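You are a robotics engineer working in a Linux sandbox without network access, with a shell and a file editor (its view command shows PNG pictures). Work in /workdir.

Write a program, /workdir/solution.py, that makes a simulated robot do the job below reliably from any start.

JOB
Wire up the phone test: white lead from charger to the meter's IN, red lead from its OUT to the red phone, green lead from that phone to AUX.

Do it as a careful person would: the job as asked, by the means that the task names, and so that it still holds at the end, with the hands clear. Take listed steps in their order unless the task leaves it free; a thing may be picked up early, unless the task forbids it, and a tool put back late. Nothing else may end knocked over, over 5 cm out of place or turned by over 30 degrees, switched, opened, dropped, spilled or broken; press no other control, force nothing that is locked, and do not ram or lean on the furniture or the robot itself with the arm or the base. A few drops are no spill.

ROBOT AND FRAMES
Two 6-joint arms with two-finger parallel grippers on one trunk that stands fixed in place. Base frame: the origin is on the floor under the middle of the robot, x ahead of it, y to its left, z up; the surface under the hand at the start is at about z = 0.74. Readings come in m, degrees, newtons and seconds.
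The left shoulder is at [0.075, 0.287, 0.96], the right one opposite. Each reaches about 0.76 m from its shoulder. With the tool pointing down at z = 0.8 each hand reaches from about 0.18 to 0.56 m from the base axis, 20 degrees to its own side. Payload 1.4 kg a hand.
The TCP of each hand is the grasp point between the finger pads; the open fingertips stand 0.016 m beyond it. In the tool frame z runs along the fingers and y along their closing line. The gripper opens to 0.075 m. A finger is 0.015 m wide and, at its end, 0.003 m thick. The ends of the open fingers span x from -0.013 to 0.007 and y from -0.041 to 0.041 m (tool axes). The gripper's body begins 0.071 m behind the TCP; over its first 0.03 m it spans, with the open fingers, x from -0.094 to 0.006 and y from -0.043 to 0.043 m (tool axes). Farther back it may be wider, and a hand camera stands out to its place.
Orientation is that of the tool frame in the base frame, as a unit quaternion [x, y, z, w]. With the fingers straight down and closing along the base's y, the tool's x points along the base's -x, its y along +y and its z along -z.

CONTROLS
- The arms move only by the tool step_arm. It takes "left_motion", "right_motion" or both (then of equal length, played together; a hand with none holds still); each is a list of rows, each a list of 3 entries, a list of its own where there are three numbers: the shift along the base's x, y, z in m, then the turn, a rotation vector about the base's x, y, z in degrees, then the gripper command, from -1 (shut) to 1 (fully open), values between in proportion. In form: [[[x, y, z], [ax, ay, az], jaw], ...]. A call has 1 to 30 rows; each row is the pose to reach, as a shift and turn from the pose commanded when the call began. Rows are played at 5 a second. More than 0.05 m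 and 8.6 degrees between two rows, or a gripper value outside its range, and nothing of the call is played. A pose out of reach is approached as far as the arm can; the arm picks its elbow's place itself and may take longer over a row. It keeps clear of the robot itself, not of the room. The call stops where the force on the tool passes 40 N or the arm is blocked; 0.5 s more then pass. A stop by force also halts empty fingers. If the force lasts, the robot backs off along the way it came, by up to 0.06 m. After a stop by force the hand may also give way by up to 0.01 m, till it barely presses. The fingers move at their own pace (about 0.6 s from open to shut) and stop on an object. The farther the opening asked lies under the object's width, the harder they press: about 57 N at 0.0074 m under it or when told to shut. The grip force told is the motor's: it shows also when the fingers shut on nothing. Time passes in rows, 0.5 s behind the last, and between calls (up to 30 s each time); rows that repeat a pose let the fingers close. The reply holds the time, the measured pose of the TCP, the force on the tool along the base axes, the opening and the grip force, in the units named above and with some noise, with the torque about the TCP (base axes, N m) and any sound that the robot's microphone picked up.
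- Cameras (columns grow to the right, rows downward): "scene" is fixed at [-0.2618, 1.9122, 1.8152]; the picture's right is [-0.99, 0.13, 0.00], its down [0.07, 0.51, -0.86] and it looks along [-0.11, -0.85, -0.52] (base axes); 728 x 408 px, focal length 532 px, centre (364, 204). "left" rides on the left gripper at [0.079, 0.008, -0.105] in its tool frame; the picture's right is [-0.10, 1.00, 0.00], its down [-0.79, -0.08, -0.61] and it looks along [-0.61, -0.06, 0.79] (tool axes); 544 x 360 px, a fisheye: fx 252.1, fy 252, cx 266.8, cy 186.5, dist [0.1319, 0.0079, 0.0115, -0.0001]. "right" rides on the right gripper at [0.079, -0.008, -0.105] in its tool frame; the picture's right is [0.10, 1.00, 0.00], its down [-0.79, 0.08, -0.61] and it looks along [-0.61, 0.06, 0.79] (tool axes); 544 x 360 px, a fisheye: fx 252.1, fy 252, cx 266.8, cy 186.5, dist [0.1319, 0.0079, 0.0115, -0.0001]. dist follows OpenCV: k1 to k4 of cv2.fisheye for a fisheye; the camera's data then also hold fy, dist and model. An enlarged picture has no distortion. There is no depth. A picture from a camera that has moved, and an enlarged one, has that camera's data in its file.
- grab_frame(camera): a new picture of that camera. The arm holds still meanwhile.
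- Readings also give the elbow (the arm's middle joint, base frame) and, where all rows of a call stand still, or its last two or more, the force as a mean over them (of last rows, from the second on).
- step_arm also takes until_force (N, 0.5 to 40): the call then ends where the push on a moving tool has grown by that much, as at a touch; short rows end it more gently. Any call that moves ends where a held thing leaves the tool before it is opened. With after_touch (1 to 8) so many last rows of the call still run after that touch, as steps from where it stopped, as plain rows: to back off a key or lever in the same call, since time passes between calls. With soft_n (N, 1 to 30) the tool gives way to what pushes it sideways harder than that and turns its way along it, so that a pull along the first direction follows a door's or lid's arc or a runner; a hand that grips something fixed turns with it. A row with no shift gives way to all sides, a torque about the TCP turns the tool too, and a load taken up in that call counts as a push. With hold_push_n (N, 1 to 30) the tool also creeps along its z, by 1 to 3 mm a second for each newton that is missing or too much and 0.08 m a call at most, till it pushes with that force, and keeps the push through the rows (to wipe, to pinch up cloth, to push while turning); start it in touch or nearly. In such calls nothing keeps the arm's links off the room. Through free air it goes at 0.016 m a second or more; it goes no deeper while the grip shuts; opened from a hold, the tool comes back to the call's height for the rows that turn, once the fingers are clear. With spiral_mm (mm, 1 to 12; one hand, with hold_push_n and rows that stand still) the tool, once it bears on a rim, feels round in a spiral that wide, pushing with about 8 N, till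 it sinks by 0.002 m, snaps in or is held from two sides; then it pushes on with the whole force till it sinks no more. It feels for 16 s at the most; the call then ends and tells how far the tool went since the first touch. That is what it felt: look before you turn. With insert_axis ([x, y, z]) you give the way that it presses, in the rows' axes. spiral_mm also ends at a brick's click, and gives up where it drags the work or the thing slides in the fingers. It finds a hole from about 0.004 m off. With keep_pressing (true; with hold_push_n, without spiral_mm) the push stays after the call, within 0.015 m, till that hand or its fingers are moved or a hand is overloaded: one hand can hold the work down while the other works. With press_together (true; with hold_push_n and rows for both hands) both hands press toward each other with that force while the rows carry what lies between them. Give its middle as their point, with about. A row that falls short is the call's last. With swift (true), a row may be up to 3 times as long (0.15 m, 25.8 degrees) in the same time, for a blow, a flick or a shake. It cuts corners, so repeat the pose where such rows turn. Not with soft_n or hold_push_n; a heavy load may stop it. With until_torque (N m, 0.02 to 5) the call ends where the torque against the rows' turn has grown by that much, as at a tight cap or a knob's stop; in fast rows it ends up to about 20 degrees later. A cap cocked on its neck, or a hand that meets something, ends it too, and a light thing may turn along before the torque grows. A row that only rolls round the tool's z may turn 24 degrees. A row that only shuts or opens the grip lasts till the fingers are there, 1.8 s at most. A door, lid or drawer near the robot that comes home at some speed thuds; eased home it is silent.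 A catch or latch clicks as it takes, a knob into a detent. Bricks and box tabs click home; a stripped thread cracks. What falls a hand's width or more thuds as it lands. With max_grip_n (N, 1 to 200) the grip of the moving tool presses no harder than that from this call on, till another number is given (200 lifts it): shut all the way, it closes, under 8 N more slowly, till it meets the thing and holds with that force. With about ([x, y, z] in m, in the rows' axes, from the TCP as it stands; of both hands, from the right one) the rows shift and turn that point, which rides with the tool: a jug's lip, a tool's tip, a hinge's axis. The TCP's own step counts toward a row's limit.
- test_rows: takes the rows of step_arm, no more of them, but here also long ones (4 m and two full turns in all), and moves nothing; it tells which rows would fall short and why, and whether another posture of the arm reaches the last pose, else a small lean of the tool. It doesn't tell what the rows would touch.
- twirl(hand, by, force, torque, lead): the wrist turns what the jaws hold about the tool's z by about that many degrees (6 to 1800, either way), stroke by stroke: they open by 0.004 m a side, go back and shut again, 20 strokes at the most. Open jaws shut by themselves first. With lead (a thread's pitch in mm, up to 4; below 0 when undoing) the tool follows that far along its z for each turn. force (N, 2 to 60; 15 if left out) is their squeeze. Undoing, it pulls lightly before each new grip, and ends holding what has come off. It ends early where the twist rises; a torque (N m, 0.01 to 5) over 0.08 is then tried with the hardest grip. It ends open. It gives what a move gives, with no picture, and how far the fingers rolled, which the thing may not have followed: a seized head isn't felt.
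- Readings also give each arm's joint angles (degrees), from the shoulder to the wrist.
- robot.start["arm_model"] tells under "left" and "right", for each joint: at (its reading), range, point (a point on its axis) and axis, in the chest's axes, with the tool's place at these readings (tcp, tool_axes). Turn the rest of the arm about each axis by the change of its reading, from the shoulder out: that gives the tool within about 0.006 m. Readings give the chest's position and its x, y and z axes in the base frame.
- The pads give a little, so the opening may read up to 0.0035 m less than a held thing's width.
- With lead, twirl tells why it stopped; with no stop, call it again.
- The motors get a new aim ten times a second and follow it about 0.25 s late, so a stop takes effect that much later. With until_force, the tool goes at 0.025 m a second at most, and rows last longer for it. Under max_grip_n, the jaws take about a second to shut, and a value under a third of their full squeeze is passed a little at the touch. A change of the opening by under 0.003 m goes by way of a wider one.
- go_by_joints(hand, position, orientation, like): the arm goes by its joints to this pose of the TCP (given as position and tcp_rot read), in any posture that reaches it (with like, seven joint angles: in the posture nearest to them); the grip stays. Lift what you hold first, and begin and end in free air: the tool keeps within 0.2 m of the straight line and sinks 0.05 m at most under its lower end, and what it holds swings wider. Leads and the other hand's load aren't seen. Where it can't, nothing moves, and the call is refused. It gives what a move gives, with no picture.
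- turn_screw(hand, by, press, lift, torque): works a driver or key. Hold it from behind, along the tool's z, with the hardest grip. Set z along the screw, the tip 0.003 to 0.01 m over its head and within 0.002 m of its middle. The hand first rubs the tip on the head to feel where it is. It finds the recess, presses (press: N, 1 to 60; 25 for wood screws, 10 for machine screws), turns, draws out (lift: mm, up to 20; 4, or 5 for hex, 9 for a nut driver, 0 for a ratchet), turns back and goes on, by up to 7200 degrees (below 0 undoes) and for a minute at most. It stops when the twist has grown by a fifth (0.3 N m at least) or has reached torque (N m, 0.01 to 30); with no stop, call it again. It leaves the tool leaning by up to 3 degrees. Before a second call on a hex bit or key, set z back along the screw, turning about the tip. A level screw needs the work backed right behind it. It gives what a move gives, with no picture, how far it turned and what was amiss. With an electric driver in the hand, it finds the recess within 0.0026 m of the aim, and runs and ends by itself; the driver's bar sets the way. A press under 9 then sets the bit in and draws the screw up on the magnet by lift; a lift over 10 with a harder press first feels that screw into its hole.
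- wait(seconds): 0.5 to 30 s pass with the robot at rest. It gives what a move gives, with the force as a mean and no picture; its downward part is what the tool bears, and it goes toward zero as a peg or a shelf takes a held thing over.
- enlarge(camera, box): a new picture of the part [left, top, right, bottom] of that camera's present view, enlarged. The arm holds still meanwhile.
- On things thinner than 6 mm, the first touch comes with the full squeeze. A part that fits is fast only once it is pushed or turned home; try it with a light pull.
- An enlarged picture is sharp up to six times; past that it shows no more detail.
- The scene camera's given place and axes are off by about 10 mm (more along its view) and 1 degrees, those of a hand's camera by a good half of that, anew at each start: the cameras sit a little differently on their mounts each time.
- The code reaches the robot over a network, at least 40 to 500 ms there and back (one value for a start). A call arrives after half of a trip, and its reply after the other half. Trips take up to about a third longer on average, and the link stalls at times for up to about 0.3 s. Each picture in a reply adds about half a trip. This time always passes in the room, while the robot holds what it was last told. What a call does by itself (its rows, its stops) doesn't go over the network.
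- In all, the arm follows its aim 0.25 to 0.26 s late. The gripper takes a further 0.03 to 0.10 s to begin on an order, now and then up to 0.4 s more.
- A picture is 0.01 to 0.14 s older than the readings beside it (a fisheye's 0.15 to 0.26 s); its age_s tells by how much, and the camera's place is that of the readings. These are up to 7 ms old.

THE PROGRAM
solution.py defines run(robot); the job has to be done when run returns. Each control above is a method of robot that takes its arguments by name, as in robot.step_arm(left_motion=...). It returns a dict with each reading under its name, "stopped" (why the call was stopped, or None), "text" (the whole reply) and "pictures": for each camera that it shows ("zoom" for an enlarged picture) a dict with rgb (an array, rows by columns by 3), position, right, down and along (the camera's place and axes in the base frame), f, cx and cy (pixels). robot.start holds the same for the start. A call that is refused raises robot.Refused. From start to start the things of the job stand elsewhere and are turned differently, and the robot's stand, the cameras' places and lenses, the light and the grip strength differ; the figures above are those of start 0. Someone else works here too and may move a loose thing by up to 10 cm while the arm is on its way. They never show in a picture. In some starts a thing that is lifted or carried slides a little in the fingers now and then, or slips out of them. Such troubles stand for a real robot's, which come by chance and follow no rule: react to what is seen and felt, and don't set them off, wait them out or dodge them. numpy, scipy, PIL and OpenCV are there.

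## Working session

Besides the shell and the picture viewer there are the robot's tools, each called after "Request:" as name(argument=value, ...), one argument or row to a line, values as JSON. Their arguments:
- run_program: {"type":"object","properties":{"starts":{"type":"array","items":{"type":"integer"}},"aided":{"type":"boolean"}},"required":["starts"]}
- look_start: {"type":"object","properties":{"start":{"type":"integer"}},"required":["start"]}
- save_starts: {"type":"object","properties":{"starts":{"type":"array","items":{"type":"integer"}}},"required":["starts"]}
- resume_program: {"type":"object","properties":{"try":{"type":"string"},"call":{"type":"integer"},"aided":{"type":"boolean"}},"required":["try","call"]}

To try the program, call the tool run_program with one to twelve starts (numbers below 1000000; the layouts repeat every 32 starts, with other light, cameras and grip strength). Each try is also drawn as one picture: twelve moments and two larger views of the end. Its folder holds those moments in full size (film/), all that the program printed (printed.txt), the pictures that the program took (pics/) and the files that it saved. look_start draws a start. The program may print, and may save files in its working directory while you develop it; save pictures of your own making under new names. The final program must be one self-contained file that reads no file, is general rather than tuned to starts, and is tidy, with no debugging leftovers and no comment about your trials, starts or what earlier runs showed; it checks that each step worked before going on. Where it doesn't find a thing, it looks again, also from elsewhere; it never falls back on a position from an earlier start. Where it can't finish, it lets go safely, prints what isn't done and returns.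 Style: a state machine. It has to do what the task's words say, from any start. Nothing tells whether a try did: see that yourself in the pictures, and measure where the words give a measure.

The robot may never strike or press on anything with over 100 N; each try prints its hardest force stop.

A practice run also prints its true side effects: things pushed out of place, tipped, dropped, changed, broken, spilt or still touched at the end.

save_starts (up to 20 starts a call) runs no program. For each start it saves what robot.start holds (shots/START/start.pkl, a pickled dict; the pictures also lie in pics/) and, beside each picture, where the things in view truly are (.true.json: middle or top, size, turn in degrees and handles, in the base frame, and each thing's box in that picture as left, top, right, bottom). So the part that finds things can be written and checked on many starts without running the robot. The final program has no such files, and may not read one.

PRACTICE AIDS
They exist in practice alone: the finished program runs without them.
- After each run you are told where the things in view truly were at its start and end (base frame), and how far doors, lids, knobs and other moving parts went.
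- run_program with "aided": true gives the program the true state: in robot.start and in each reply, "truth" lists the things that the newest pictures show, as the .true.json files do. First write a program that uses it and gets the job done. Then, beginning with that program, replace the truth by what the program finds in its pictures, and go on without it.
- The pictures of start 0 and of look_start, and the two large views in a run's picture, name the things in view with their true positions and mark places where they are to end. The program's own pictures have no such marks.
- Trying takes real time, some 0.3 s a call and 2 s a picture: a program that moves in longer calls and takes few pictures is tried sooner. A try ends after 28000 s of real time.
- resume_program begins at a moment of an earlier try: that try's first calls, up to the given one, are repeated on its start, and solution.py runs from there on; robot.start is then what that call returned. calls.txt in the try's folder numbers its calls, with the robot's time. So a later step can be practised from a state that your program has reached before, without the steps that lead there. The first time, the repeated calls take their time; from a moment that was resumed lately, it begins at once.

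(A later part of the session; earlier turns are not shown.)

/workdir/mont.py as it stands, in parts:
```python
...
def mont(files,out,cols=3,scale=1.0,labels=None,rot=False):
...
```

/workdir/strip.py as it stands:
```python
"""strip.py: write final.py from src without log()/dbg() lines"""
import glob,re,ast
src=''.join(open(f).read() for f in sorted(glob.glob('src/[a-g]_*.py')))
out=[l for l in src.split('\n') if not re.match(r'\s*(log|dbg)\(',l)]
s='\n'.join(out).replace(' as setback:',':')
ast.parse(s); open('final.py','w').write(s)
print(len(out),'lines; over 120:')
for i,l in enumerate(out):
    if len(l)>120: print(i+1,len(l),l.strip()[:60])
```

Request:
run_program(
  starts=[72,65,21],
)

```text
start 72: the program ran to its end; ended at 928 s after 558 calls; force stops 0; side effects: none; picture: runs/028_start72/film.png
truly, at the start (base frame, m): white lead middle [0.275, 0.153, 0.742]; white wide plug middle [0.389, 0.179, 0.744], turned -106.0 degrees; white small plug middle [0.346, 0.072, 0.744], turned -106.0 degrees; red lead middle [0.34, -0.067, 0.742]; red wide plug middle [0.436, 0.004, 0.744], turned -83.0 degrees; red small plug middle [0.439, -0.117, 0.744], turned -83.0 degrees; green lead middle [0.267, -0.289, 0.742]; green jack plug middle [0.369, -0.222, 0.744], turned -85.0 degrees; green jack plug middle [0.367, -0.342, 0.744], turned -85.0 degrees; burnt charging board middle [0.3, 0.39, 0.743], turned -90.0 degrees; new charging board middle [0.35, 0.5, 0.751], turned -90.0 degrees; board rest middle [0.35, 0.5, 0.744], turned -90.0 degrees; phone leaflet middle [0.566, 0.69, 0.882], turned -90.0 degrees
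truly, at the end (base frame, m): white lead middle [0.368, 0.108, 0.759]; white wide plug middle [0.461, 0.18, 0.78], turned -90.0 degrees; white small plug middle [0.461, 0.037, 0.78], turned -90.0 degrees; red lead middle [0.367, -0.091, 0.76]; red wide plug middle [0.461, -0.017, 0.78], turned -90.0 degrees; red small plug middle [0.461, -0.161, 0.78], turned -90.0 degrees; green lead middle [0.367, -0.256, 0.76]; green jack plug middle [0.464, -0.19, 0.78], turned -90.0 degrees; green jack plug middle [0.464, -0.32, 0.78], turned -90.0 degrees; burnt charging board middle [0.3, 0.39, 0.743], turned -90.0 degrees; new charging board middle [0.35, 0.5, 0.751], turned -90.0 degrees; board rest middle [0.35, 0.5, 0.744], turned -90.0 degrees; phone leaflet middle [0.566, 0.69, 0.882], turned -90.0 degrees
All three leads are plugged in.

start 65: the program ran to its end; ended at 1032 s after 664 calls; force stops 0; side effects: none; picture: runs/028_start65/film.png
truly, at the start (base frame, m): white lead middle [0.39, 0.276, 0.742]; white wide plug middle [0.496, 0.328, 0.744], turned -92.0 degrees; white small plug middle [0.479, 0.213, 0.744], turned -92.0 degrees; red lead middle [0.366, 0.077, 0.742]; red wide plug middle [0.449, 0.163, 0.744], turned -73.0 degrees; red small plug middle [0.472, 0.044, 0.744], turned -73.0 degrees; green lead middle [0.354, -0.239, 0.742]; green jack plug middle [0.431, -0.144, 0.744], turned -67.0 degrees; green jack plug middle [0.466, -0.26, 0.744], turned -67.0 degrees; burnt charging board middle [0.35, 0.49, 0.743], turned -90.0 degrees; new charging board middle [0.4, 0.6, 0.751], turned -90.0 degrees; board rest middle [0.4, 0.6, 0.744], turned -90.0 degrees
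truly, at the end (base frame, m): white lead middle [0.418, 0.207, 0.76]; white wide plug middle [0.511, 0.28, 0.78], turned -90.0 degrees; white small plug middle [0.511, 0.137, 0.78], turned -90.0 degrees; red lead middle [0.417, 0.01, 0.76]; red wide plug middle [0.511, 0.083, 0.78], turned -90.0 degrees; red small plug middle [0.511, -0.061, 0.78], turned -90.0 degrees; green lead middle [0.416, -0.155, 0.76]; green jack plug middle [0.514, -0.09, 0.78], turned -90.0 degrees; green jack plug middle [0.514, -0.22, 0.78], turned -90.0 degrees; burnt charging board middle [0.35, 0.49, 0.743], turned -90.0 degrees; board rest middle [0.4, 0.6, 0.744], turned -90.0 degrees; new charging board middle [0.4, 0.6, 0.751], turned -90.0 degrees
All three leads are plugged in.

start 21: the program ran to its end; ended at 1201 s after 639 calls; force stops 0; side effects: none; picture: runs/028_start21/film.png
truly, at the start (base frame, m): white lead middle [0.259, 0.194, 0.742]; white wide plug middle [0.32, 0.295, 0.744], turned -60.0 degrees; white small plug middle [0.368, 0.189, 0.744], turned -60.0 degrees; red lead middle [0.325, -0.018, 0.742]; red wide plug middle [0.41, 0.066, 0.744], turned -75.0 degrees; red small plug middle [0.43, -0.053, 0.744], turned -75.0 degrees; green lead middle [0.216, -0.075, 0.742]; green jack plug middle [0.335, -0.045, 0.745], turned -106.0 degrees; green jack plug middle [0.291, -0.161, 0.744], turned -105.0 degrees; burnt charging board middle [0.3, 0.49, 0.743], turned -90.0 degrees; board rest middle [0.35, 0.6, 0.744], turned -90.0 degrees; new charging board middle [0.35, 0.6, 0.751], turned -90.0 degrees
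truly, at the end (base frame, m): white lead middle [0.368, 0.207, 0.76]; white wide plug middle [0.461, 0.28, 0.78], turned -90.0 degrees; white small plug middle [0.461, 0.137, 0.78], turned -90.0 degrees; red lead middle [0.367, 0.01, 0.76]; red wide plug middle [0.461, 0.083, 0.78], turned -90.0 degrees; red small plug middle [0.461, -0.061, 0.78], turned -90.0 degrees; green lead middle [0.367, -0.155, 0.76]; green jack plug middle [0.464, -0.09, 0.78], turned -90.0 degrees; green jack plug middle [0.464, -0.22, 0.78], turned -89.0 degrees; burnt charging board middle [0.3, 0.49, 0.743], turned -90.0 degrees; board rest middle [0.35, 0.6, 0.744], turned -90.0 degrees; new charging board middle [0.35, 0.6, 0.751], turned -90.0 degrees
All three leads are plugged in.
```

```bash
cd /workdir && for s in 72 65 21; do echo == $s; grep -E "INJECT|OUT |INSPECT|REGRIP|PUSHED|SETBACK" runs/028_start$s/log.txt | grep -v "LAY\|LINK" | sed -E 's/ +/ /g' | cut -c1-130; done; python strip.py; cp solution.py keep_028.py; rm -rf src_028; cp -r src src_028; cat src/c_print.py | cut -c1-130 | head -20; grep -n "#" final.py | grep -v -- "-----"; grep -n "log(\|dbg(\|open(\|pickle\|truth" final.py
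```

```text
== 72
161 PUSHED 0 13 snap [ 7.8 -0.1 0.2 -0.1 0.1 0.5] 9.1
217 INJECT loose 1 [ 0.2 -0.5 0.3 -0.1 0.2 -0. ] 
269 INJECT loose 2 [ 4.9 0.2 0. 0.3 0.9 -0.1] 
319 PUSHED 3 16 snap [6.8 0.2 0.1 0.4 0.1 0.1] 6.5
366 INJECT loose 4 [ 7.2 -0.2 0.8 -0.1 0. 0.2] 
425 PUSHED 5 13 snap [11.8 -0.5 0.1 0. -0. -0.2] 14.0
428 INSPECT
438 OUT the white lead's small plug in the meter's IN [np.float64(0.002495248162219596), np.float64(0.002578405723432149)]
438 REGRIP
456 PUSHED 1 13 snap [ 8.5 -0.1 0.4 -0.1 -0. 0.1] 6.5
459 INSPECT
472 OUT the red lead's wide plug in the meter's OUT [np.float64(0.002400389689182842), np.float64(0.0022426432503925234)]
472 REGRIP
490 PUSHED 2 13 snap [11.9 0.1 1.1 -0. -0.5 -0.2] 9.1
493 INSPECT
513 OUT the green lead's jack plug in the red phone [np.float64(0.0034668630420035666), np.float64(0.0033549532679156063)]
513 REGRIP
533 PUSHED 4 16 snap [18.5 -0.4 0.5 0.2 -0.2 0.2] 14.0
536 INSPECT
== 65
200 INJECT loose 0 [ 2.6 0.1 0.7 -0.1 -0.1 0. ] 
259 PUSHED 1 9 snap [ 4.4 -0.5 0.2 -0.4 -0.2 0. ] 6.5
321 PUSHED 2 16 snap [ 8.7 -0.3 0.2 -0.1 0.2 0.1] 9.1
370 INJECT loose 3 [ 1.2 0.7 0.2 0.2 0.5 -0.2] 
445 PUSHED 4 16 snap [12.7 -0.5 0.1 0.4 0.1 -0.2] 14.0
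524 INJECT loose 5 [ 6.9 -0.3 0.4 -0.2 0.4 0.1] 
527 INSPECT
534 OUT the white lead's wide plug in the charger [np.float64(0.003134090845871243), np.float64(0.003225754847936612)]
534 REGRIP
555 PUSHED 0 16 snap [12. -0.1 -0. 0.2 -0.2 0.3] 9.1
558 INSPECT
574 OUT the red lead's small plug in the red phone [np.float64(0.0028993860146955632), np.float64(0.0026945125452689147)]
574 REGRIP
594 PUSHED 3 16 snap [ 9.7 0.2 1.3 -0.2 -0. -0.1] 6.5
597 INSPECT
620 OUT the green lead's jack plug in AUX [np.float64(0.0024485097485055546), np.float64(0.002304963936324038)]
620 REGRIP
639 PUSHED 5 13 snap [15.6 -0.1 0.1 -0. -0.3 -0. ] 14.0
642 INSPECT
== 21
194 INJECT loose 0 [ 2.3 0.1 0.4 -0.1 0.5 0.2] 
254 PUSHED 1 9 snap [ 4. -0.2 -0.3 0.2 0.6 0.1] 6.5
306 PUSHED 2 16 snap [ 8.7 -0.2 -0. -0.1 0.4 -0.1] 9.1
371 INJECT loose 3 [ 2.2 0.6 0. 0.1 0.2 -0.1] 
440 PUSHED 4 13 snap [11.9 -0.4 0.2 0.2 0.1 -0.1] 14.0
500 INJECT loose 5 [ 7.4 -0.5 0.1 -0.1 0.5 -0.3] 
503 INSPECT
510 OUT the white lead's wide plug in the charger [np.float64(0.002950118935876718), np.float64(0.0029527069308291944)]
510 REGRIP
529 PUSHED 0 13 snap [11.9 0. 0.2 0.3 0.2 0.1] 9.1
532 INSPECT
548 OUT the red lead's small plug in the red phone [np.float64(0.0024008659811699177), np.float64(0.0023186025051313403)]
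548 REGRIP
569 PUSHED 3 13 snap [ 9.1 0.1 -0.9 -0.4 0.1 0.4] 6.5
572 INSPECT
595 OUT the green lead's jack plug in AUX [np.float64(0.0024939878300144105), np.float64(0.002301165199301476)]
595 REGRIP
614 PUSHED 5 13 snap [16.2 -0.1 -0.5 0.2 -0.2 0.1] 14.0
617 INSPECT
1616 lines; over 120:


# ---------------------------------------------------------------- what the things look like

# Letters on the devices' faces: outlines as y,z in tenths of a millimetre from the first socket.
CHARGER_PRINT = """
250,268 235,265 224,259 216,250 216,246 228,242 240,254 255,255 264,251 272,239 273,227 272,215 268,208 261,202 252,199
241,200 234,204 227,213 214,209 220,196 235,188 254,186 266,188 279,198 286,208 289,225 286,245 279,258 264,265 /
186,265 186,236 184,234 153,234 150,236 150,265 137,266 135,264 135,188 150,188 150,219 153,222 185,222 186,219 186,189
188,188 203,189 202,266 / 96,222 93,219 75,219 73,224 85,252 / 21,233 19,229 -6,229 -11,232 -17,237 -17,247 -9,253
18,254 20,252 / -80,269 -97,268 -108,263 -116,256 -119,248 -108,245 -106,245 -100,251 -92,255 -75,255 -66,248 -61,234
-61,222 -64,211 -69,204 -79,200 -98,201 -108,207 -108,214 -106,216 -88,217 -89,230 -121,230 -122,202 -115,194 -100,188
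-80,186 -66,189 -53,199 -47,209 -45,220 -45,239 -51,255 -66,265 / -201,266 -200,254 -157,254 -154,252 -155,235 -196,234
-196,224 -194,222 -155,222 -154,204 -156,201 -202,201 -203,188 -138,189 -139,266 / -231,232 -233,230 -257,230 -264,233
-268,239 -266,248 -260,253 -234,254 -231,253 / 77,266 74,264 48,192 48,188 62,188 70,207 99,206 108,188 122,188 94,265 /
-10,266 -22,262 -28,256 -32,247 -32,236 -28,228 -18,220 -17,217 -34,191 -34,188 -18,188 -1,215 4,217 19,215 21,188
37,189 36,265 / -260,266 -270,264 -280,258 -284,247 -282,234 -279,228 -268,218 -286,191 -285,188 -271,189 -250,217
-233,217 -231,214 -231,189 -215,189 -215,266 / 102,-184 76,-254 73,-257 45,-185 43,-183 33,-184 68,-270 77,-270 80,-268
114,-186 113,-183 / -162,-232 -164,-234 -191,-234 -193,-233 -181,-196 -177,-193 / 165,-183 162,-185 163,-192 199,-192
202,-195 203,-216 201,-218 188,-215 173,-216 162,-225 158,-233 157,-243 160,-256 166,-264 173,-269 182,-272 200,-270
302:# Letters on the devices' faces: outlines as y,z in tenths of a millimetre from the first socket.
115:        out.rgb = np.dstack([np.log(self.rgb + 8) @ np.float32([-135, 0, 165])] * 3)
830:        red, green, blue = np.moveaxis(np.log((colours + 8) / (bare + 8)).astype(np.float32), 2, 0)
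```

```bash
cd /workdir && python strip.py && cp final.py solution.py && python -c "
import ast,sys
s=open('solution.py').read(); t=ast.parse(s)
names={n.id for n in ast.walk(t) if isinstance(n,ast.Name) and isinstance(n.ctx,ast.Load)}|{n.attr for n in ast.walk(t) if isinstance(n,ast.Attribute)}
defs=[n.name for n in ast.walk(t) if isinstance(n,(ast.FunctionDef,ast.ClassDef))]
print('unused defs',[d for d in defs if d not in names])
print('log' in {n.id for n in ast.walk(t) if isinstance(n,ast.Name)}, 'dbg' in names, 'pv' in names, '_push' in s)
"; tail -5 solution.py
```

```text
1616 lines; over 120:
unused defs ['__init__', '__init__', '__init__', '__init__', '__init__', '__init__', '__init__', '__init__', '__init__', '__init__', '__init__', '__init__']
False False False False
            self.hand.nudge(step)


def run(robot):
    Job(robot).run()
```

Request:
run_program(
  starts=[94,99,108,116,121,1016,2047,4112,7795,31354,500028,86404],
)

```text
start 94: the program ran to its end; ended at 731 s after 493 calls; force stops 0; side effects: none; picture: runs/029_start94/film.png
truly, at the start (base frame, m): white lead middle [0.238, 0.164, 0.742]; white wide plug middle [0.349, 0.201, 0.744], turned -100.0 degrees; white small plug middle [0.318, 0.09, 0.744], turned -100.0 degrees; red lead middle [0.314, -0.061, 0.742]; red wide plug middle [0.433, -0.048, 0.744], turned -113.0 degrees; red small plug middle [0.374, -0.153, 0.744], turned -113.0 degrees; green lead middle [0.346, -0.273, 0.742]; green jack plug middle [0.464, -0.241, 0.744], turned -103.0 degrees; green jack plug middle [0.424, -0.355, 0.744], turned -103.0 degrees; burnt charging board middle [0.3, 0.39, 0.743], turned -90.0 degrees
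truly, at the end (base frame, m): white lead middle [0.368, 0.108, 0.76]; white wide plug middle [0.461, 0.18, 0.78], turned -90.0 degrees; white small plug middle [0.461, 0.037, 0.78], turned -90.0 degrees; red lead middle [0.367, -0.09, 0.76]; red wide plug middle [0.46, -0.017, 0.78], turned -90.0 degrees; red small plug middle [0.461, -0.161, 0.78], turned -90.0 degrees; green lead middle [0.367, -0.255, 0.76]; green jack plug middle [0.464, -0.19, 0.78], turned -90.0 degrees; green jack plug middle [0.464, -0.32, 0.78], turned -90.0 degrees; burnt charging board middle [0.3, 0.39, 0.743], turned -90.0 degrees; new charging board middle [0.35, 0.5, 0.751], turned -90.0 degrees; board rest middle [0.35, 0.5, 0.744], turned -90.0 degrees; phone leaflet middle [0.566, 0.69, 0.882], turned -90.0 degrees
All three leads are plugged in.

start 99: the program ran to its end; ended at 1034 s after 611 calls; force stops 0; side effects: none; picture: runs/029_start99/film.png
truly, at the start (base frame, m): white lead middle [0.314, 0.166, 0.743]; white wide plug middle [0.428, 0.195, 0.745], turned -105.0 degrees; white small plug middle [0.387, 0.085, 0.744], turned -104.0 degrees; red lead middle [0.401, 0.153, 0.742]; red wide plug middle [0.5, 0.219, 0.744], turned -85.0 degrees; red small plug middle [0.498, 0.098, 0.744], turned -86.0 degrees; green lead middle [0.336, -0.148, 0.742]; green jack plug middle [0.458, -0.149, 0.744], turned -119.0 degrees; green jack plug middle [0.39, -0.248, 0.744], turned -119.0 degrees; burnt charging board middle [0.35, 0.49, 0.743], turned -90.0 degrees
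truly, at the end (base frame, m): white lead middle [0.418, 0.207, 0.76]; white wide plug middle [0.511, 0.28, 0.78], turned -90.0 degrees; white small plug middle [0.511, 0.137, 0.78], turned -90.0 degrees; red lead middle [0.417, 0.01, 0.76]; red wide plug middle [0.511, 0.083, 0.78], turned -90.0 degrees; red small plug middle [0.511, -0.061, 0.78], turned -90.0 degrees; green lead middle [0.417, -0.155, 0.761]; green jack plug middle [0.515, -0.09, 0.78], turned -90.0 degrees; green jack plug middle [0.514, -0.22, 0.78], turned -90.0 degrees; burnt charging board middle [0.35, 0.49, 0.743], turned -90.0 degrees; board rest middle [0.4, 0.6, 0.744], turned -90.0 degrees; new charging board middle [0.4, 0.6, 0.751], turned -90.0 degrees
All three leads are plugged in.

start 108: the program ran to its end; ended at 1027 s after 658 calls; force stops 0; side effects: none; picture: runs/029_start108/film.png
truly, at the start (base frame, m): white lead middle [0.369, 0.083, 0.742]; white wide plug middle [0.469, 0.146, 0.744], turned -86.0 degrees; white small plug middle [0.464, 0.03, 0.744], turned -86.0 degrees; red lead middle [0.391, -0.117, 0.742]; red wide plug middle [0.476, -0.034, 0.744], turned -79.0 degrees; red small plug middle [0.495, -0.153, 0.744], turned -75.0 degrees; green lead middle [0.312, -0.11, 0.743]; green jack plug middle [0.433, -0.106, 0.745], turned -115.0 degrees; green jack plug middle [0.37, -0.208, 0.744], turned -117.0 degrees; burnt charging board middle [0.35, 0.44, 0.743], turned -90.0 degrees
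truly, at the end (base frame, m): white lead middle [0.418, 0.157, 0.76]; white wide plug middle [0.511, 0.23, 0.78], turned -90.0 degrees; white small plug middle [0.511, 0.087, 0.78], turned -90.0 degrees; red lead middle [0.417, -0.04, 0.76]; red wide plug middle [0.511, 0.033, 0.78], turned -90.0 degrees; red small plug middle [0.511, -0.111, 0.78], turned -90.0 degrees; green lead middle [0.417, -0.205, 0.76]; green jack plug middle [0.514, -0.14, 0.78], turned -90.0 degrees; green jack plug middle [0.514, -0.27, 0.78], turned -90.0 degrees; burnt charging board middle [0.35, 0.44, 0.743], turned -90.0 degrees; new charging board middle [0.4, 0.55, 0.751], turned -90.0 degrees; board rest middle [0.4, 0.55, 0.744], turned -90.0 degrees
All three leads are plugged in.

start 116: the program ran to its end; ended at 995 s after 578 calls; force stops 0; side effects: none; picture: runs/029_start116/film.png
truly, at the start (base frame, m): white lead middle [0.248, 0.135, 0.742]; white wide plug middle [0.334, 0.215, 0.744], turned -75.0 degrees; white small plug middle [0.351, 0.101, 0.744], turned -75.0 degrees; red lead middle [0.325, 0.062, 0.743]; red wide plug middle [0.438, 0.101, 0.744], turned -100.0 degrees; red small plug middle [0.405, -0.015, 0.744], turned -100.0 degrees; green lead middle [0.196, -0.211, 0.739]; green jack plug middle [0.306, -0.161, 0.744], turned -94.0 degrees; green jack plug middle [0.286, -0.279, 0.744], turned -94.0 degrees; burnt charging board middle [0.3, 0.39, 0.743], turned -90.0 degrees; board rest middle [0.35, 0.5, 0.744], turned -90.0 degrees
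truly, at the end (base frame, m): white lead middle [0.368, 0.107, 0.76]; white wide plug middle [0.461, 0.18, 0.78], turned -90.0 degrees; white small plug middle [0.461, 0.037, 0.78], turned -90.0 degrees; red lead middle [0.367, -0.089, 0.76]; red wide plug middle [0.461, -0.017, 0.78], turned -90.0 degrees; red small plug middle [0.461, -0.161, 0.78], turned -90.0 degrees; green lead middle [0.367, -0.255, 0.76]; green jack plug middle [0.464, -0.19, 0.78], turned -90.0 degrees; green jack plug middle [0.464, -0.32, 0.78], turned -90.0 degrees; burnt charging board middle [0.3, 0.39, 0.743], turned -90.0 degrees; new charging board middle [0.35, 0.5, 0.751], turned -90.0 degrees; board rest middle [0.35, 0.5, 0.744], turned -90.0 degrees; phone leaflet middle [0.566, 0.69, 0.882], turned -90.0 degrees
All three leads are plugged in.

start 121: the program ran to its end; ended at 1429 s after 1065 calls; force stops 2, the hardest at 43 N; side effects: none; picture: runs/029_start121/film.png
truly, at the start (base frame, m): white lead middle [0.236, 0.069, 0.742]; white wide plug middle [0.314, 0.157, 0.744], turned -70.0 degrees; white small plug middle [0.342, 0.045, 0.744], turned -70.0 degrees; red lead middle [0.293, -0.067, 0.743]; red wide plug middle [0.397, -0.008, 0.744], turned -90.0 degrees; red small plug middle [0.385, -0.128, 0.744], turned -90.0 degrees; green lead middle [0.368, -0.12, 0.742]; green jack plug middle [0.49, -0.114, 0.744], turned -116.0 degrees; green jack plug middle [0.427, -0.217, 0.744], turned -116.0 degrees; burnt charging board middle [0.3, 0.39, 0.743], turned -90.0 degrees
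truly, at the end (base frame, m): white lead middle [0.368, 0.107, 0.76]; white wide plug middle [0.461, 0.18, 0.78], turned -90.0 degrees; white small plug middle [0.461, 0.037, 0.78], turned -90.0 degrees; red lead middle [0.367, -0.09, 0.76]; red wide plug middle [0.461, -0.017, 0.78], turned -90.0 degrees; red small plug middle [0.461, -0.161, 0.78], turned -90.0 degrees; green lead middle [0.34, -0.164, 0.756]; green jack plug middle [0.464, -0.19, 0.78], turned -89.0 degrees; green jack plug middle [0.394, -0.2, 0.745], turned -83.0 degrees; burnt charging board middle [0.3, 0.39, 0.743], turned -90.0 degrees; new charging board middle [0.35, 0.5, 0.751], turned -90.0 degrees; board rest middle [0.35, 0.5, 0.744], turned -90.0 degrees; phone leaflet middle [0.566, 0.69, 0.882], turned -90.0 degrees
Not done: the green lead's jack plug in the red phone; the green lead's jack plug in AUX

start 1016: the program ran to its end; ended at 996 s after 636 calls; force stops 0; side effects: none; picture: runs/029_start1016/film.png
truly, at the start (base frame, m): white lead middle [0.245, 0.032, 0.742]; white wide plug middle [0.35, 0.084, 0.744], turned -92.0 degrees; white small plug middle [0.334, -0.03, 0.744], turned -92.0 degrees; red lead middle [0.334, 0.022, 0.743]; red wide plug middle [0.45, 0.066, 0.744], turned -103.0 degrees; red small plug middle [0.411, -0.048, 0.744], turned -103.0 degrees; green lead middle [0.218, -0.218, 0.741]; green jack plug middle [0.299, -0.127, 0.744], turned -70.0 degrees; green jack plug middle [0.329, -0.244, 0.744], turned -70.0 degrees; burnt charging board middle [0.3, 0.39, 0.743], turned -90.0 degrees
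truly, at the end (base frame, m): white lead middle [0.368, 0.107, 0.76]; white wide plug middle [0.461, 0.18, 0.78], turned -90.0 degrees; white small plug middle [0.461, 0.037, 0.78], turned -90.0 degrees; red lead middle [0.368, -0.1, 0.761]; red wide plug middle [0.461, -0.017, 0.78], turned -90.0 degrees; red small plug middle [0.461, -0.161, 0.78], turned -90.0 degrees; green lead middle [0.367, -0.256, 0.76]; green jack plug middle [0.464, -0.19, 0.78], turned -90.0 degrees; green jack plug middle [0.464, -0.32, 0.78], turned -90.0 degrees; burnt charging board middle [0.3, 0.39, 0.743], turned -90.0 degrees; new charging board middle [0.35, 0.5, 0.751], turned -90.0 degrees; board rest middle [0.35, 0.5, 0.744], turned -90.0 degrees; phone leaflet middle [0.566, 0.69, 0.882], turned -90.0 degrees
All three leads are plugged in.

start 2047: the program ran to its end; ended at 1234 s after 876 calls; force stops 1, the hardest at 41 N; side effects: none; picture: runs/029_start2047/film.png
truly, at the start (base frame, m): white lead middle [0.363, 0.059, 0.743]; white wide plug middle [0.462, 0.126, 0.744], turned -82.0 degrees; white small plug middle [0.459, 0.011, 0.744], turned -86.0 degrees; red lead middle [0.351, 0.039, 0.742]; red wide plug middle [0.465, 0.076, 0.744], turned -98.0 degrees; red small plug middle [0.429, -0.04, 0.744], turned -102.0 degrees; green lead middle [0.311, -0.106, 0.742]; green jack plug middle [0.431, -0.124, 0.744], turned -127.0 degrees; green jack plug middle [0.35, -0.213, 0.744], turned -127.0 degrees; burnt charging board middle [0.35, 0.44, 0.743], turned -90.0 degrees; new charging board middle [0.4, 0.55, 0.751], turned -90.0 degrees; board rest middle [0.4, 0.55, 0.744], turned -90.0 degrees
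truly, at the end (base frame, m): white lead middle [0.418, 0.157, 0.759]; white wide plug middle [0.511, 0.23, 0.78], turned -90.0 degrees; white small plug middle [0.511, 0.087, 0.779], turned -90.0 degrees; red lead middle [0.417, -0.04, 0.76]; red wide plug middle [0.511, 0.033, 0.78], turned -90.0 degrees; red small plug middle [0.511, -0.111, 0.78], turned -90.0 degrees; green lead middle [0.414, -0.205, 0.76]; green jack plug middle [0.514, -0.14, 0.78], turned -90.0 degrees; green jack plug middle [0.51, -0.27, 0.779], turned -90.0 degrees; burnt charging board middle [0.35, 0.44, 0.743], turned -90.0 degrees; new charging board middle [0.4, 0.55, 0.751], turned -90.0 degrees; board rest middle [0.4, 0.55, 0.744], turned -90.0 degrees
Not done: the green lead's jack plug in AUX

start 4112: the program ran to its end; ended at 923 s after 581 calls; force stops 0; side effects: none; picture: runs/029_start4112/film.png
truly, at the start (base frame, m): white lead middle [0.306, 0.266, 0.742]; white wide plug middle [0.424, 0.259, 0.744], turned -122.0 degrees; white small plug middle [0.353, 0.168, 0.744], turned -122.0 degrees; red lead middle [0.345, 0.099, 0.742]; red wide plug middle [0.455, 0.154, 0.744], turned -96.0 degrees; red small plug middle [0.431, 0.036, 0.744], turned -96.0 degrees; green lead middle [0.434, -0.028, 0.742]; green jack plug middle [0.553, 0.006, 0.744], turned -104.0 degrees; green jack plug middle [0.512, -0.107, 0.744], turned -104.0 degrees; burnt charging board middle [0.35, 0.49, 0.743], turned -90.0 degrees
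truly, at the end (base frame, m): white lead middle [0.418, 0.207, 0.76]; white wide plug middle [0.511, 0.28, 0.78], turned -90.0 degrees; white small plug middle [0.511, 0.137, 0.78], turned -90.0 degrees; red lead middle [0.418, 0.004, 0.76]; red wide plug middle [0.511, 0.083, 0.78], turned -90.0 degrees; red small plug middle [0.511, -0.061, 0.78], turned -90.0 degrees; green lead middle [0.417, -0.158, 0.76]; green jack plug middle [0.514, -0.09, 0.78], turned -90.0 degrees; green jack plug middle [0.514, -0.22, 0.78], turned -90.0 degrees; burnt charging board middle [0.35, 0.49, 0.743], turned -90.0 degrees; board rest middle [0.4, 0.6, 0.744], turned -90.0 degrees; new charging board middle [0.4, 0.6, 0.751], turned -90.0 degrees
All three leads are plugged in.

start 7795: the program ran to its end; ended at 917 s after 606 calls; force stops 0; side effects: none; picture: runs/029_start7795/film.png
truly, at the start (base frame, m): white lead middle [0.294, 0.111, 0.742]; white wide plug middle [0.366, 0.204, 0.744], turned -66.0 degrees; white small plug middle [0.401, 0.094, 0.744], turned -66.0 degrees; red lead middle [0.34, -0.001, 0.742]; red wide plug middle [0.448, 0.049, 0.744], turned -94.0 degrees; red small plug middle [0.427, -0.069, 0.744], turned -94.0 degrees; green lead middle [0.436, -0.193, 0.742]; green jack plug middle [0.507, -0.094, 0.744], turned -64.0 degrees; green jack plug middle [0.548, -0.208, 0.744], turned -64.0 degrees; burnt charging board middle [0.35, 0.44, 0.743], turned -90.0 degrees
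truly, at the end (base frame, m): white lead middle [0.418, 0.158, 0.759]; white wide plug middle [0.511, 0.23, 0.78], turned -90.0 degrees; white small plug middle [0.511, 0.087, 0.779], turned -90.0 degrees; red lead middle [0.417, -0.04, 0.761]; red wide plug middle [0.511, 0.033, 0.78], turned -90.0 degrees; red small plug middle [0.511, -0.111, 0.78], turned -90.0 degrees; green lead middle [0.417, -0.205, 0.76]; green jack plug middle [0.514, -0.14, 0.78], turned -90.0 degrees; green jack plug middle [0.514, -0.27, 0.78], turned -90.0 degrees; burnt charging board middle [0.35, 0.44, 0.743], turned -90.0 degrees; new charging board middle [0.4, 0.55, 0.751], turned -90.0 degrees; board rest middle [0.4, 0.55, 0.744], turned -90.0 degrees
All three leads are plugged in.

start 31354: the program ran to its end; ended at 921 s after 594 calls; force stops 0; side effects: none; picture: runs/029_start31354/film.png
truly, at the start (base frame, m): white lead middle [0.349, 0.226, 0.742]; white wide plug middle [0.417, 0.323, 0.744], turned -63.0 degrees; white small plug middle [0.457, 0.214, 0.744], turned -63.0 degrees; red lead middle [0.416, 0.042, 0.742]; red wide plug middle [0.482, 0.141, 0.744], turned -63.0 degrees; red small plug middle [0.526, 0.029, 0.744], turned -63.0 degrees; green lead middle [0.342, -0.152, 0.742]; green jack plug middle [0.464, -0.158, 0.744], turned -121.0 degrees; green jack plug middle [0.391, -0.254, 0.744], turned -121.0 degrees; burnt charging board middle [0.35, 0.49, 0.743], turned -90.0 degrees
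truly, at the end (base frame, m): white lead middle [0.418, 0.207, 0.76]; white wide plug middle [0.511, 0.28, 0.78], turned -90.0 degrees; white small plug middle [0.511, 0.137, 0.78], turned -90.0 degrees; red lead middle [0.417, 0.01, 0.761]; red wide plug middle [0.511, 0.083, 0.78], turned -90.0 degrees; red small plug middle [0.511, -0.061, 0.78], turned -90.0 degrees; green lead middle [0.417, -0.155, 0.76]; green jack plug middle [0.514, -0.09, 0.78], turned -90.0 degrees; green jack plug middle [0.514, -0.22, 0.78], turned -90.0 degrees; burnt charging board middle [0.35, 0.49, 0.743], turned -90.0 degrees; board rest middle [0.4, 0.6, 0.744], turned -90.0 degrees; new charging board middle [0.4, 0.6, 0.751], turned -90.0 degrees
All three leads are plugged in.

start 500028: the program ran to its end; ended at 988 s after 549 calls; force stops 0; side effects: none; picture: runs/029_start500028/film.png
truly, at the start (base frame, m): white lead middle [0.28, 0.172, 0.742]; white wide plug middle [0.335, 0.276, 0.744], turned -56.0 degrees; white small plug middle [0.388, 0.174, 0.744], turned -56.0 degrees; red lead middle [0.34, 0.031, 0.742]; red wide plug middle [0.439, 0.097, 0.744], turned -85.0 degrees; red small plug middle [0.436, -0.024, 0.744], turned -85.0 degrees; green lead middle [0.219, -0.175, 0.742]; green jack plug middle [0.32, -0.107, 0.744], turned -84.0 degrees; green jack plug middle [0.319, -0.228, 0.744], turned -84.0 degrees; burnt charging board middle [0.3, 0.44, 0.743], turned -90.0 degrees
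truly, at the end (base frame, m): white lead middle [0.368, 0.157, 0.76]; white wide plug middle [0.461, 0.23, 0.78], turned -90.0 degrees; white small plug middle [0.461, 0.087, 0.78], turned -90.0 degrees; red lead middle [0.367, -0.04, 0.76]; red wide plug middle [0.461, 0.033, 0.78], turned -90.0 degrees; red small plug middle [0.461, -0.111, 0.78], turned -90.0 degrees; green lead middle [0.367, -0.205, 0.761]; green jack plug middle [0.464, -0.14, 0.78], turned -90.0 degrees; green jack plug middle [0.464, -0.27, 0.78], turned -90.0 degrees; burnt charging board middle [0.3, 0.44, 0.743], turned -90.0 degrees; new charging board middle [0.35, 0.55, 0.751], turned -90.0 degrees; board rest middle [0.35, 0.55, 0.744], turned -90.0 degrees
All three leads are plugged in.

start 86404: the program ran to its end; ended at 1125 s after 612 calls; force stops 0; side effects: none; picture: runs/029_start86404/film.png
truly, at the start (base frame, m): white lead middle [0.223, 0.136, 0.742]; white wide plug middle [0.341, 0.138, 0.744], turned -118.0 degrees; white small plug middle [0.275, 0.04, 0.745], turned -117.0 degrees; red lead middle [0.278, 0.004, 0.742]; red wide plug middle [0.396, 0.019, 0.744], turned -112.0 degrees; red small plug middle [0.34, -0.088, 0.744], turned -112.0 degrees; green lead middle [0.311, -0.25, 0.742]; green jack plug middle [0.416, -0.189, 0.744], turned -89.0 degrees; green jack plug middle [0.407, -0.309, 0.744], turned -89.0 degrees; burnt charging board middle [0.3, 0.39, 0.743], turned -90.0 degrees
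truly, at the end (base frame, m): white lead middle [0.368, 0.107, 0.76]; white wide plug middle [0.461, 0.18, 0.78], turned -90.0 degrees; white small plug middle [0.461, 0.037, 0.78], turned -90.0 degrees; red lead middle [0.367, -0.09, 0.761]; red wide plug middle [0.461, -0.017, 0.78], turned -90.0 degrees; red small plug middle [0.46, -0.161, 0.78], turned -90.0 degrees; green lead middle [0.367, -0.256, 0.76]; green jack plug middle [0.464, -0.19, 0.78], turned -90.0 degrees; green jack plug middle [0.464, -0.32, 0.78], turned -90.0 degrees; burnt charging board middle [0.3, 0.39, 0.743], turned -90.0 degrees; new charging board middle [0.35, 0.5, 0.751], turned -90.0 degrees; board rest middle [0.35, 0.5, 0.744], turned -90.0 degrees; phone leaflet middle [0.566, 0.69, 0.882], turned -90.0 degrees
All three leads are plugged in.
```

View /workdir/runs/029_start121/film.png

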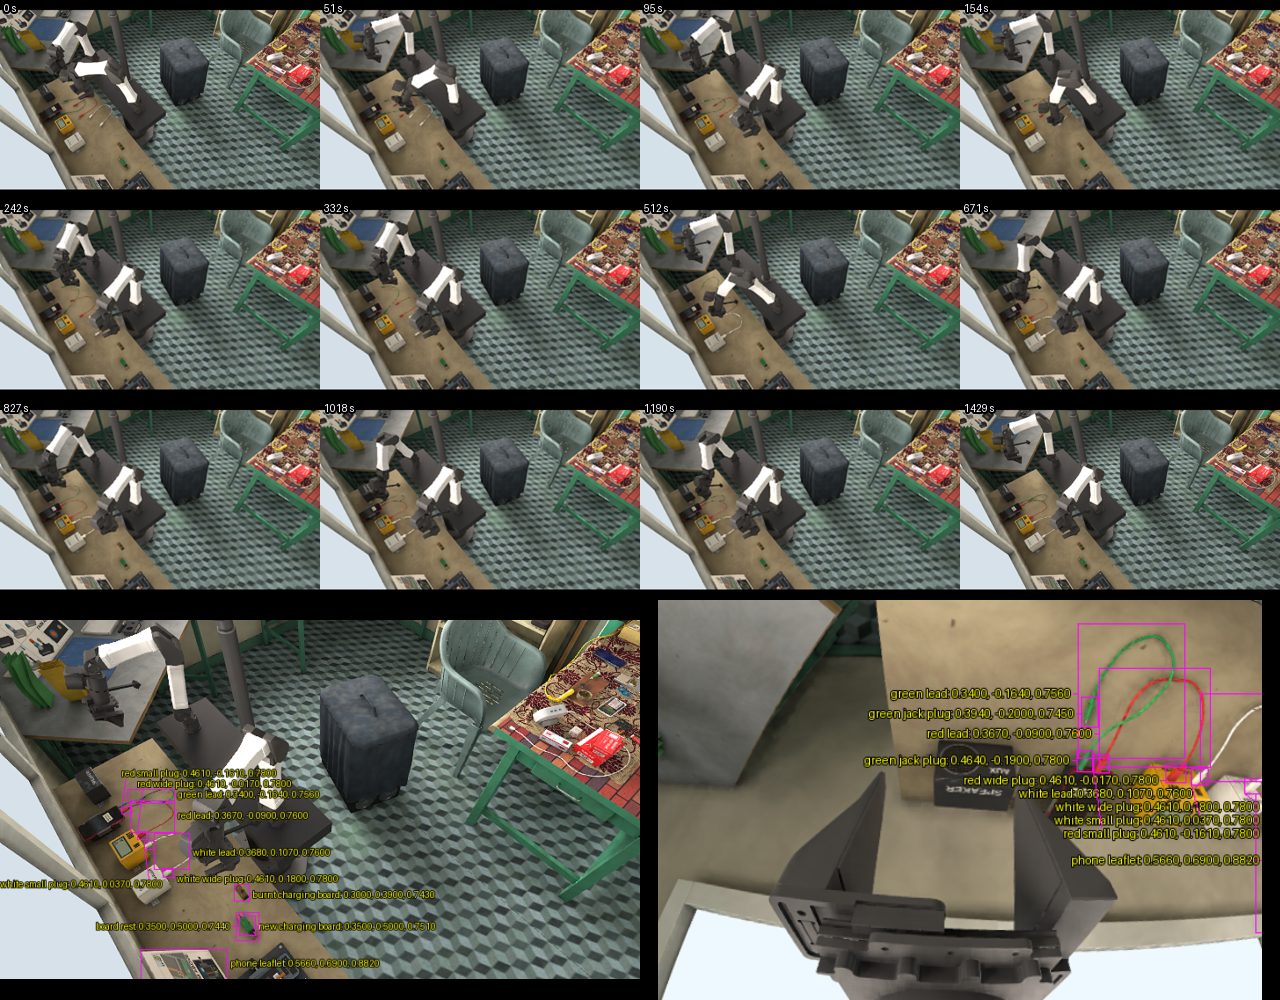

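```bash
cd /workdir; ls runs/029_start121; ls runs/029_start121/pics | wc -l; ls runs/029_start121/pics | tail -5; cat runs/029_start121/printed.txt; tail -3 runs/029_start121/calls.txt; cat runs/029_start121/pics/$(ls runs/029_start121/pics | tail -2 | head -1); cat mont.py
```

```text
calls.txt
film
film.png
pics
printed.txt
solution.py
658
973_zoom.png
976_zoom.json
976_zoom.png
993_zoom.json
993_zoom.png
Not done: the green lead's jack plug in the red phone; the green lead's jack plug in AUX
1063 1423.5 s enlarge
1064 1426.7 s step_arm
1065 1428.8 s step_arm
{"position": [0.2936, -0.2006, 0.8213], "right": [-0.0362, 0.9982, -0.0469], "down": [0.3151, 0.056, 0.9474], "along": [0.9483, 0.0195, -0.3166], "f": 884.9, "cx": 176.3, "cy": 302.3, "age_s": 0.215}import sys,cv2,numpy as np
def mont(files,out,cols=3,scale=1.0,labels=None,rot=False):
    ims=[]
    for i,f in enumerate(files):
        im=cv2.imread(f) if isinstance(f,str) else f.copy()
        if rot: im=cv2.rotate(im,cv2.ROTATE_180)
        if scale!=1: im=cv2.resize(im,None,fx=scale,fy=scale,interpolation=cv2.INTER_AREA if scale<1 else cv2.INTER_CUBIC)
        l=labels[i] if labels else (f.split('/')[-1] if isinstance(f,str) else str(i))
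        cv2.putText(im,l,(4,14),0,0.5,(0,255,255),1)
        ims.append(im)
    h=max(i.shape[0] for i in ims);w=max(i.shape[1] for i in ims)
    rows=(len(ims)+cols-1)//cols
    M=np.zeros((rows*h,cols*w,3),np.uint8)
    for i,im in enumerate(ims):
        M[i//cols*h:i//cols*h+im.shape[0],i%cols*w:i%cols*w+im.shape[1]]=im
    cv2.imwrite(out,M)
if __name__=='__main__':
    mont(sys.argv[4:],sys.argv[1],int(sys.argv[2]),float(sys.argv[3]))
```

```bash
cd /workdir && cat > pm.py <<'E'
"""pm.py RUN t0 t1 [cols scale every]: montage of a run's own pictures between two times"""
import sys,glob,os,json,numpy as np
from mont import mont
run=sys.argv[1]; t0,t1=map(float,sys.argv[2:4]); cols=int(sys.argv[4]) if len(sys.argv)>4 else 8
sc=float(sys.argv[5]) if len(sys.argv)>5 else 0.4; ev=int(sys.argv[6]) if len(sys.argv)>6 else 1
calls=[l.split() for l in open(f'runs/{run}/calls.txt') if l[0].isdigit()]
enl=[c for c in calls if c[3]=='enlarge']
pngs=sorted((p for p in glob.glob(f'runs/{run}/pics/*.png') if not os.path.basename(p).startswith('000_')),key=lambda p:int(os.path.basename(p).split('_')[0]))
assert len(enl)==len(pngs),(len(enl),len(pngs))
sel=[(c,p) for c,p in zip(enl,pngs) if t0<=float(c[1])<=t1][::ev]
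mont([p for c,p in sel],'view/a.png',cols,sc,[f'{c[0]} {float(c[1]):.0f}s' for c,p in sel],rot=True)
print(len(sel))
E
python pm.py 029_start121 770 1100 9 0.45
```

```text
90
```

View /workdir/view/a.png

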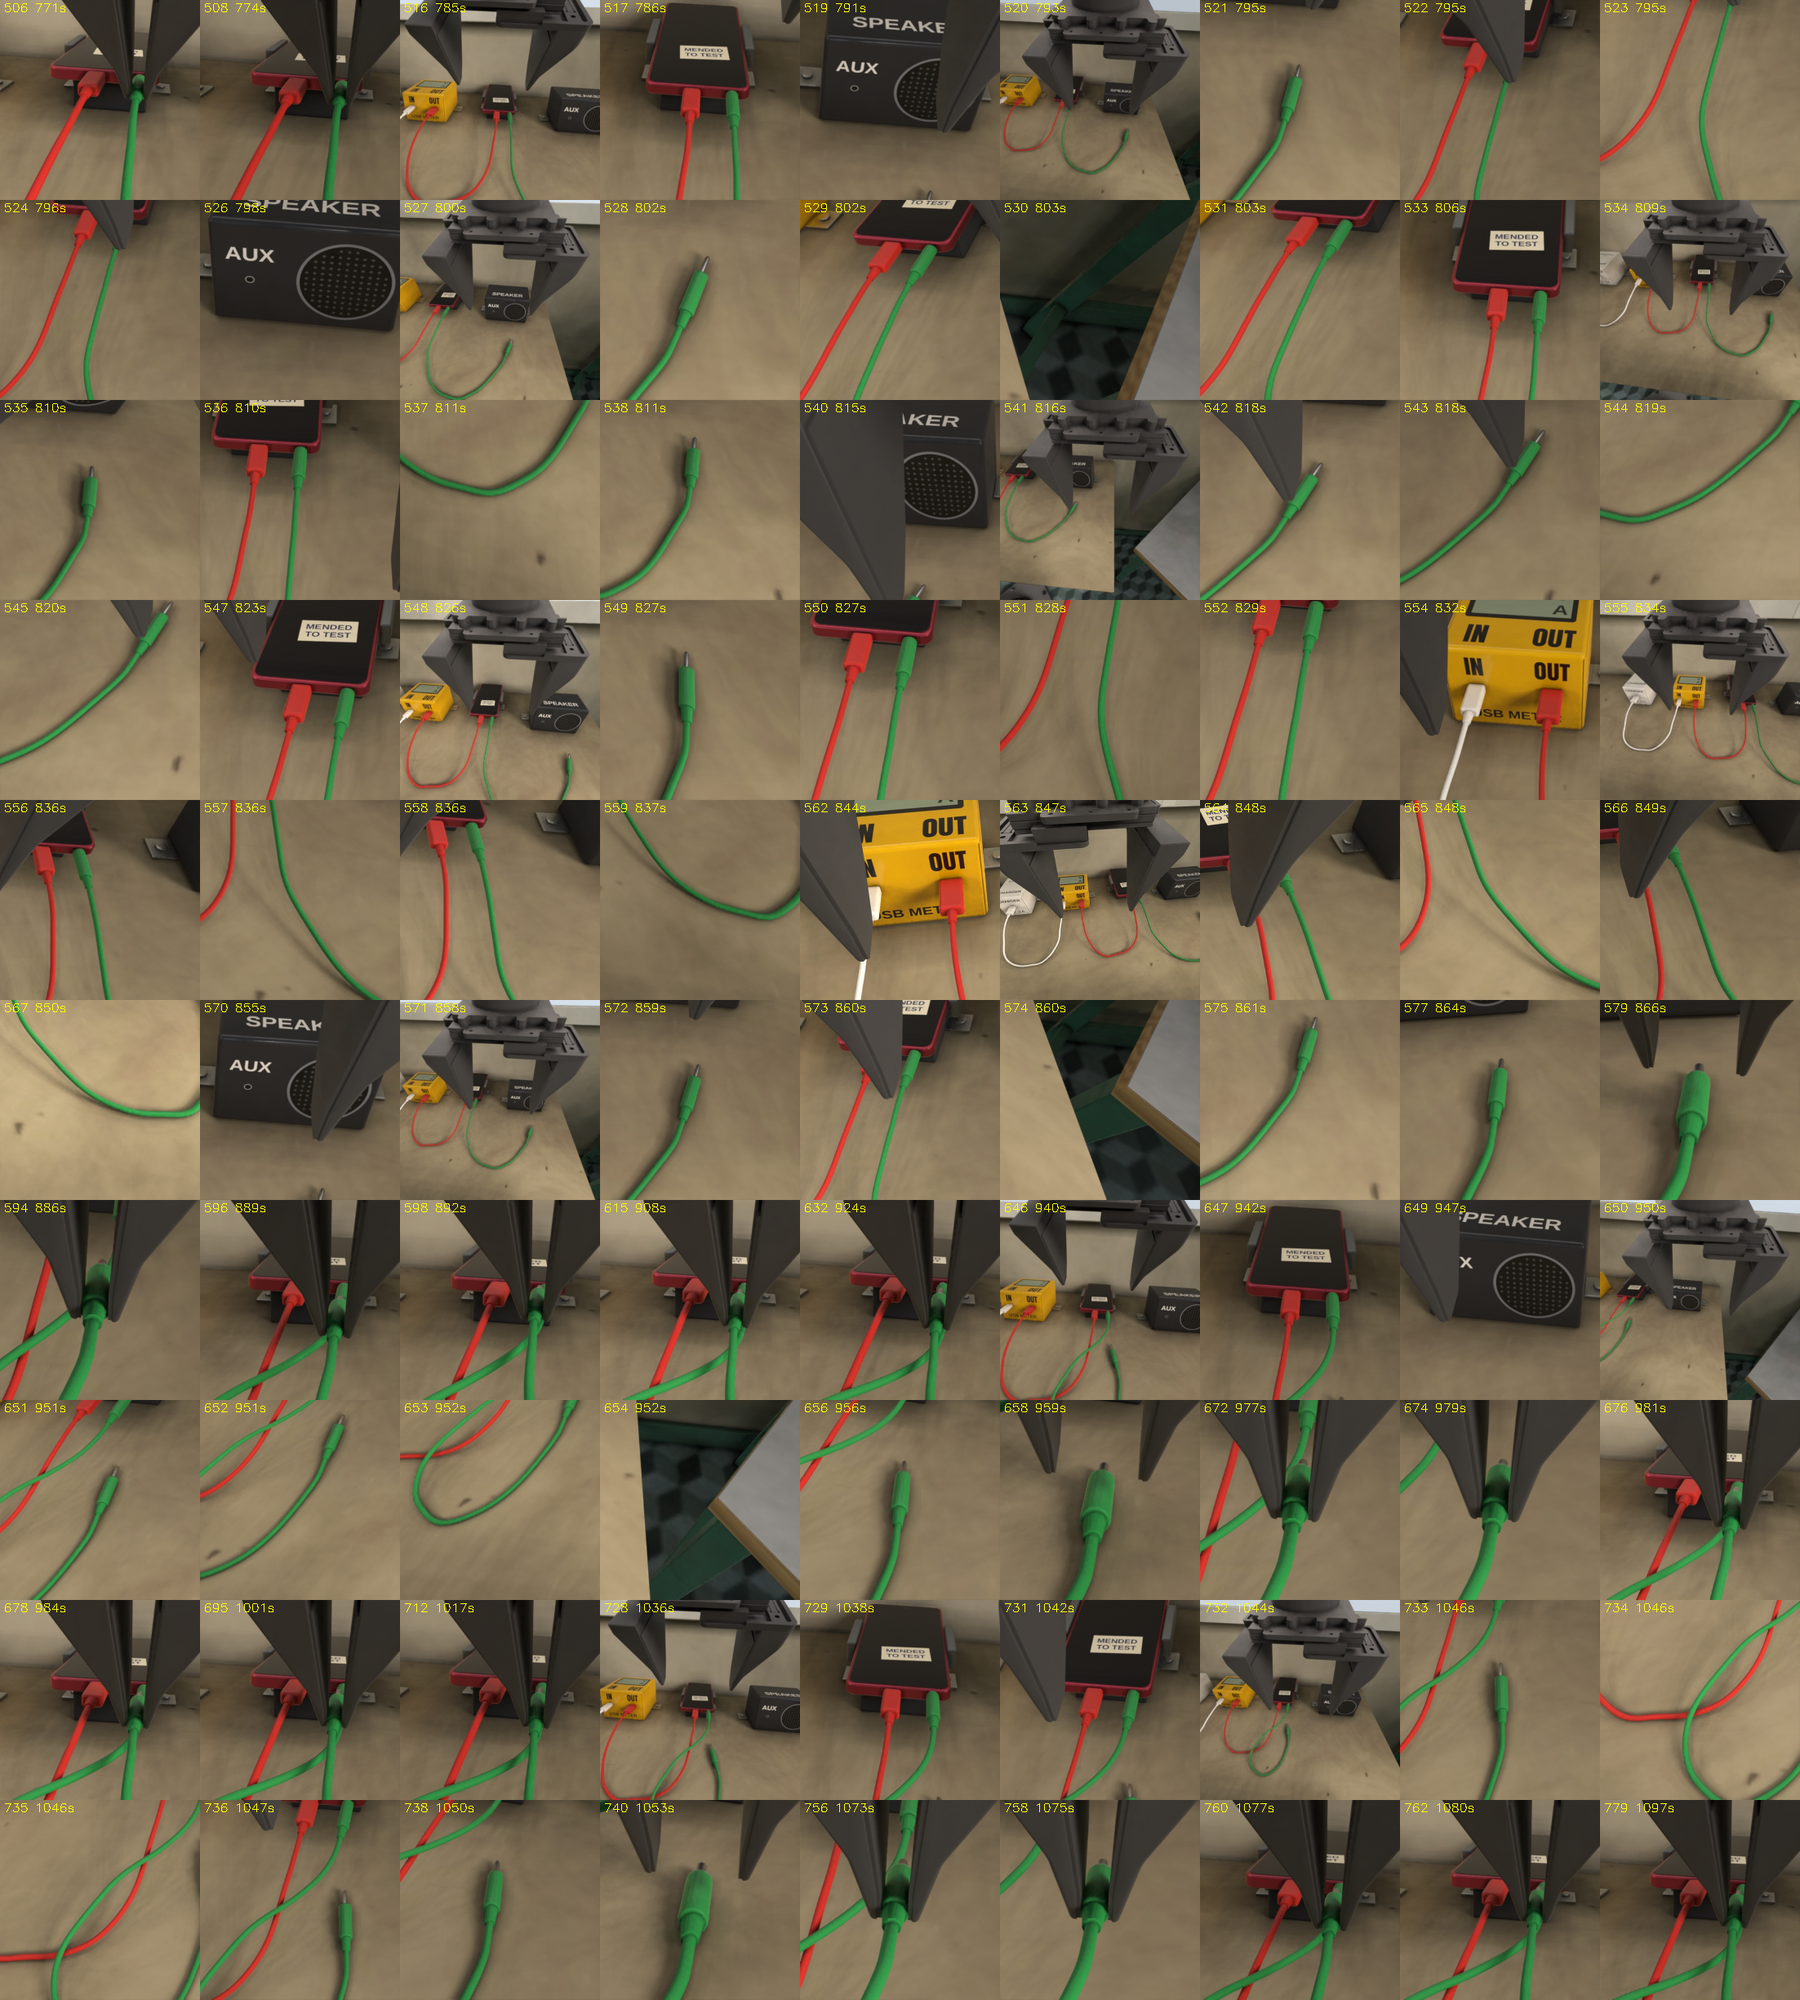

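```bash
cd /workdir && awk '$1>=488 && $1<=517' runs/029_start121/calls.txt | tr '\n' ';'; python pm.py 029_start121 735 780 4 0.8; cp view/a.png view/b.png; python pm.py 029_start2047 880 1240 10 0.36
```

```text
488 749.7 s step_arm;489 749.8 s enlarge;490 751.4 s step_arm;491 751.5 s enlarge;492 753.2 s step_arm;493 754.2 s step_arm;494 755.2 s step_arm;495 756.1 s step_arm;496 757.1 s step_arm;497 758.0 s step_arm;498 759.0 s step_arm;499 760.0 s step_arm;500 760.9 s step_arm;501 761.9 s step_arm;502 764.2 s step_arm;503 766.4 s step_arm;504 768.6 s step_arm;505 770.5 s step_arm;506 770.6 s enlarge;507 773.6 s step_arm;508 773.6 s enlarge;509 776.3 s step_arm;510 777.0 s step_arm;511 778.6 s step_arm;512 780.0 s step_arm;513 781.6 s step_arm;514 782.9 s step_arm;515 784.9 s step_arm;516 785.0 s enlarge;517 786.3 s enlarge;8
209
```

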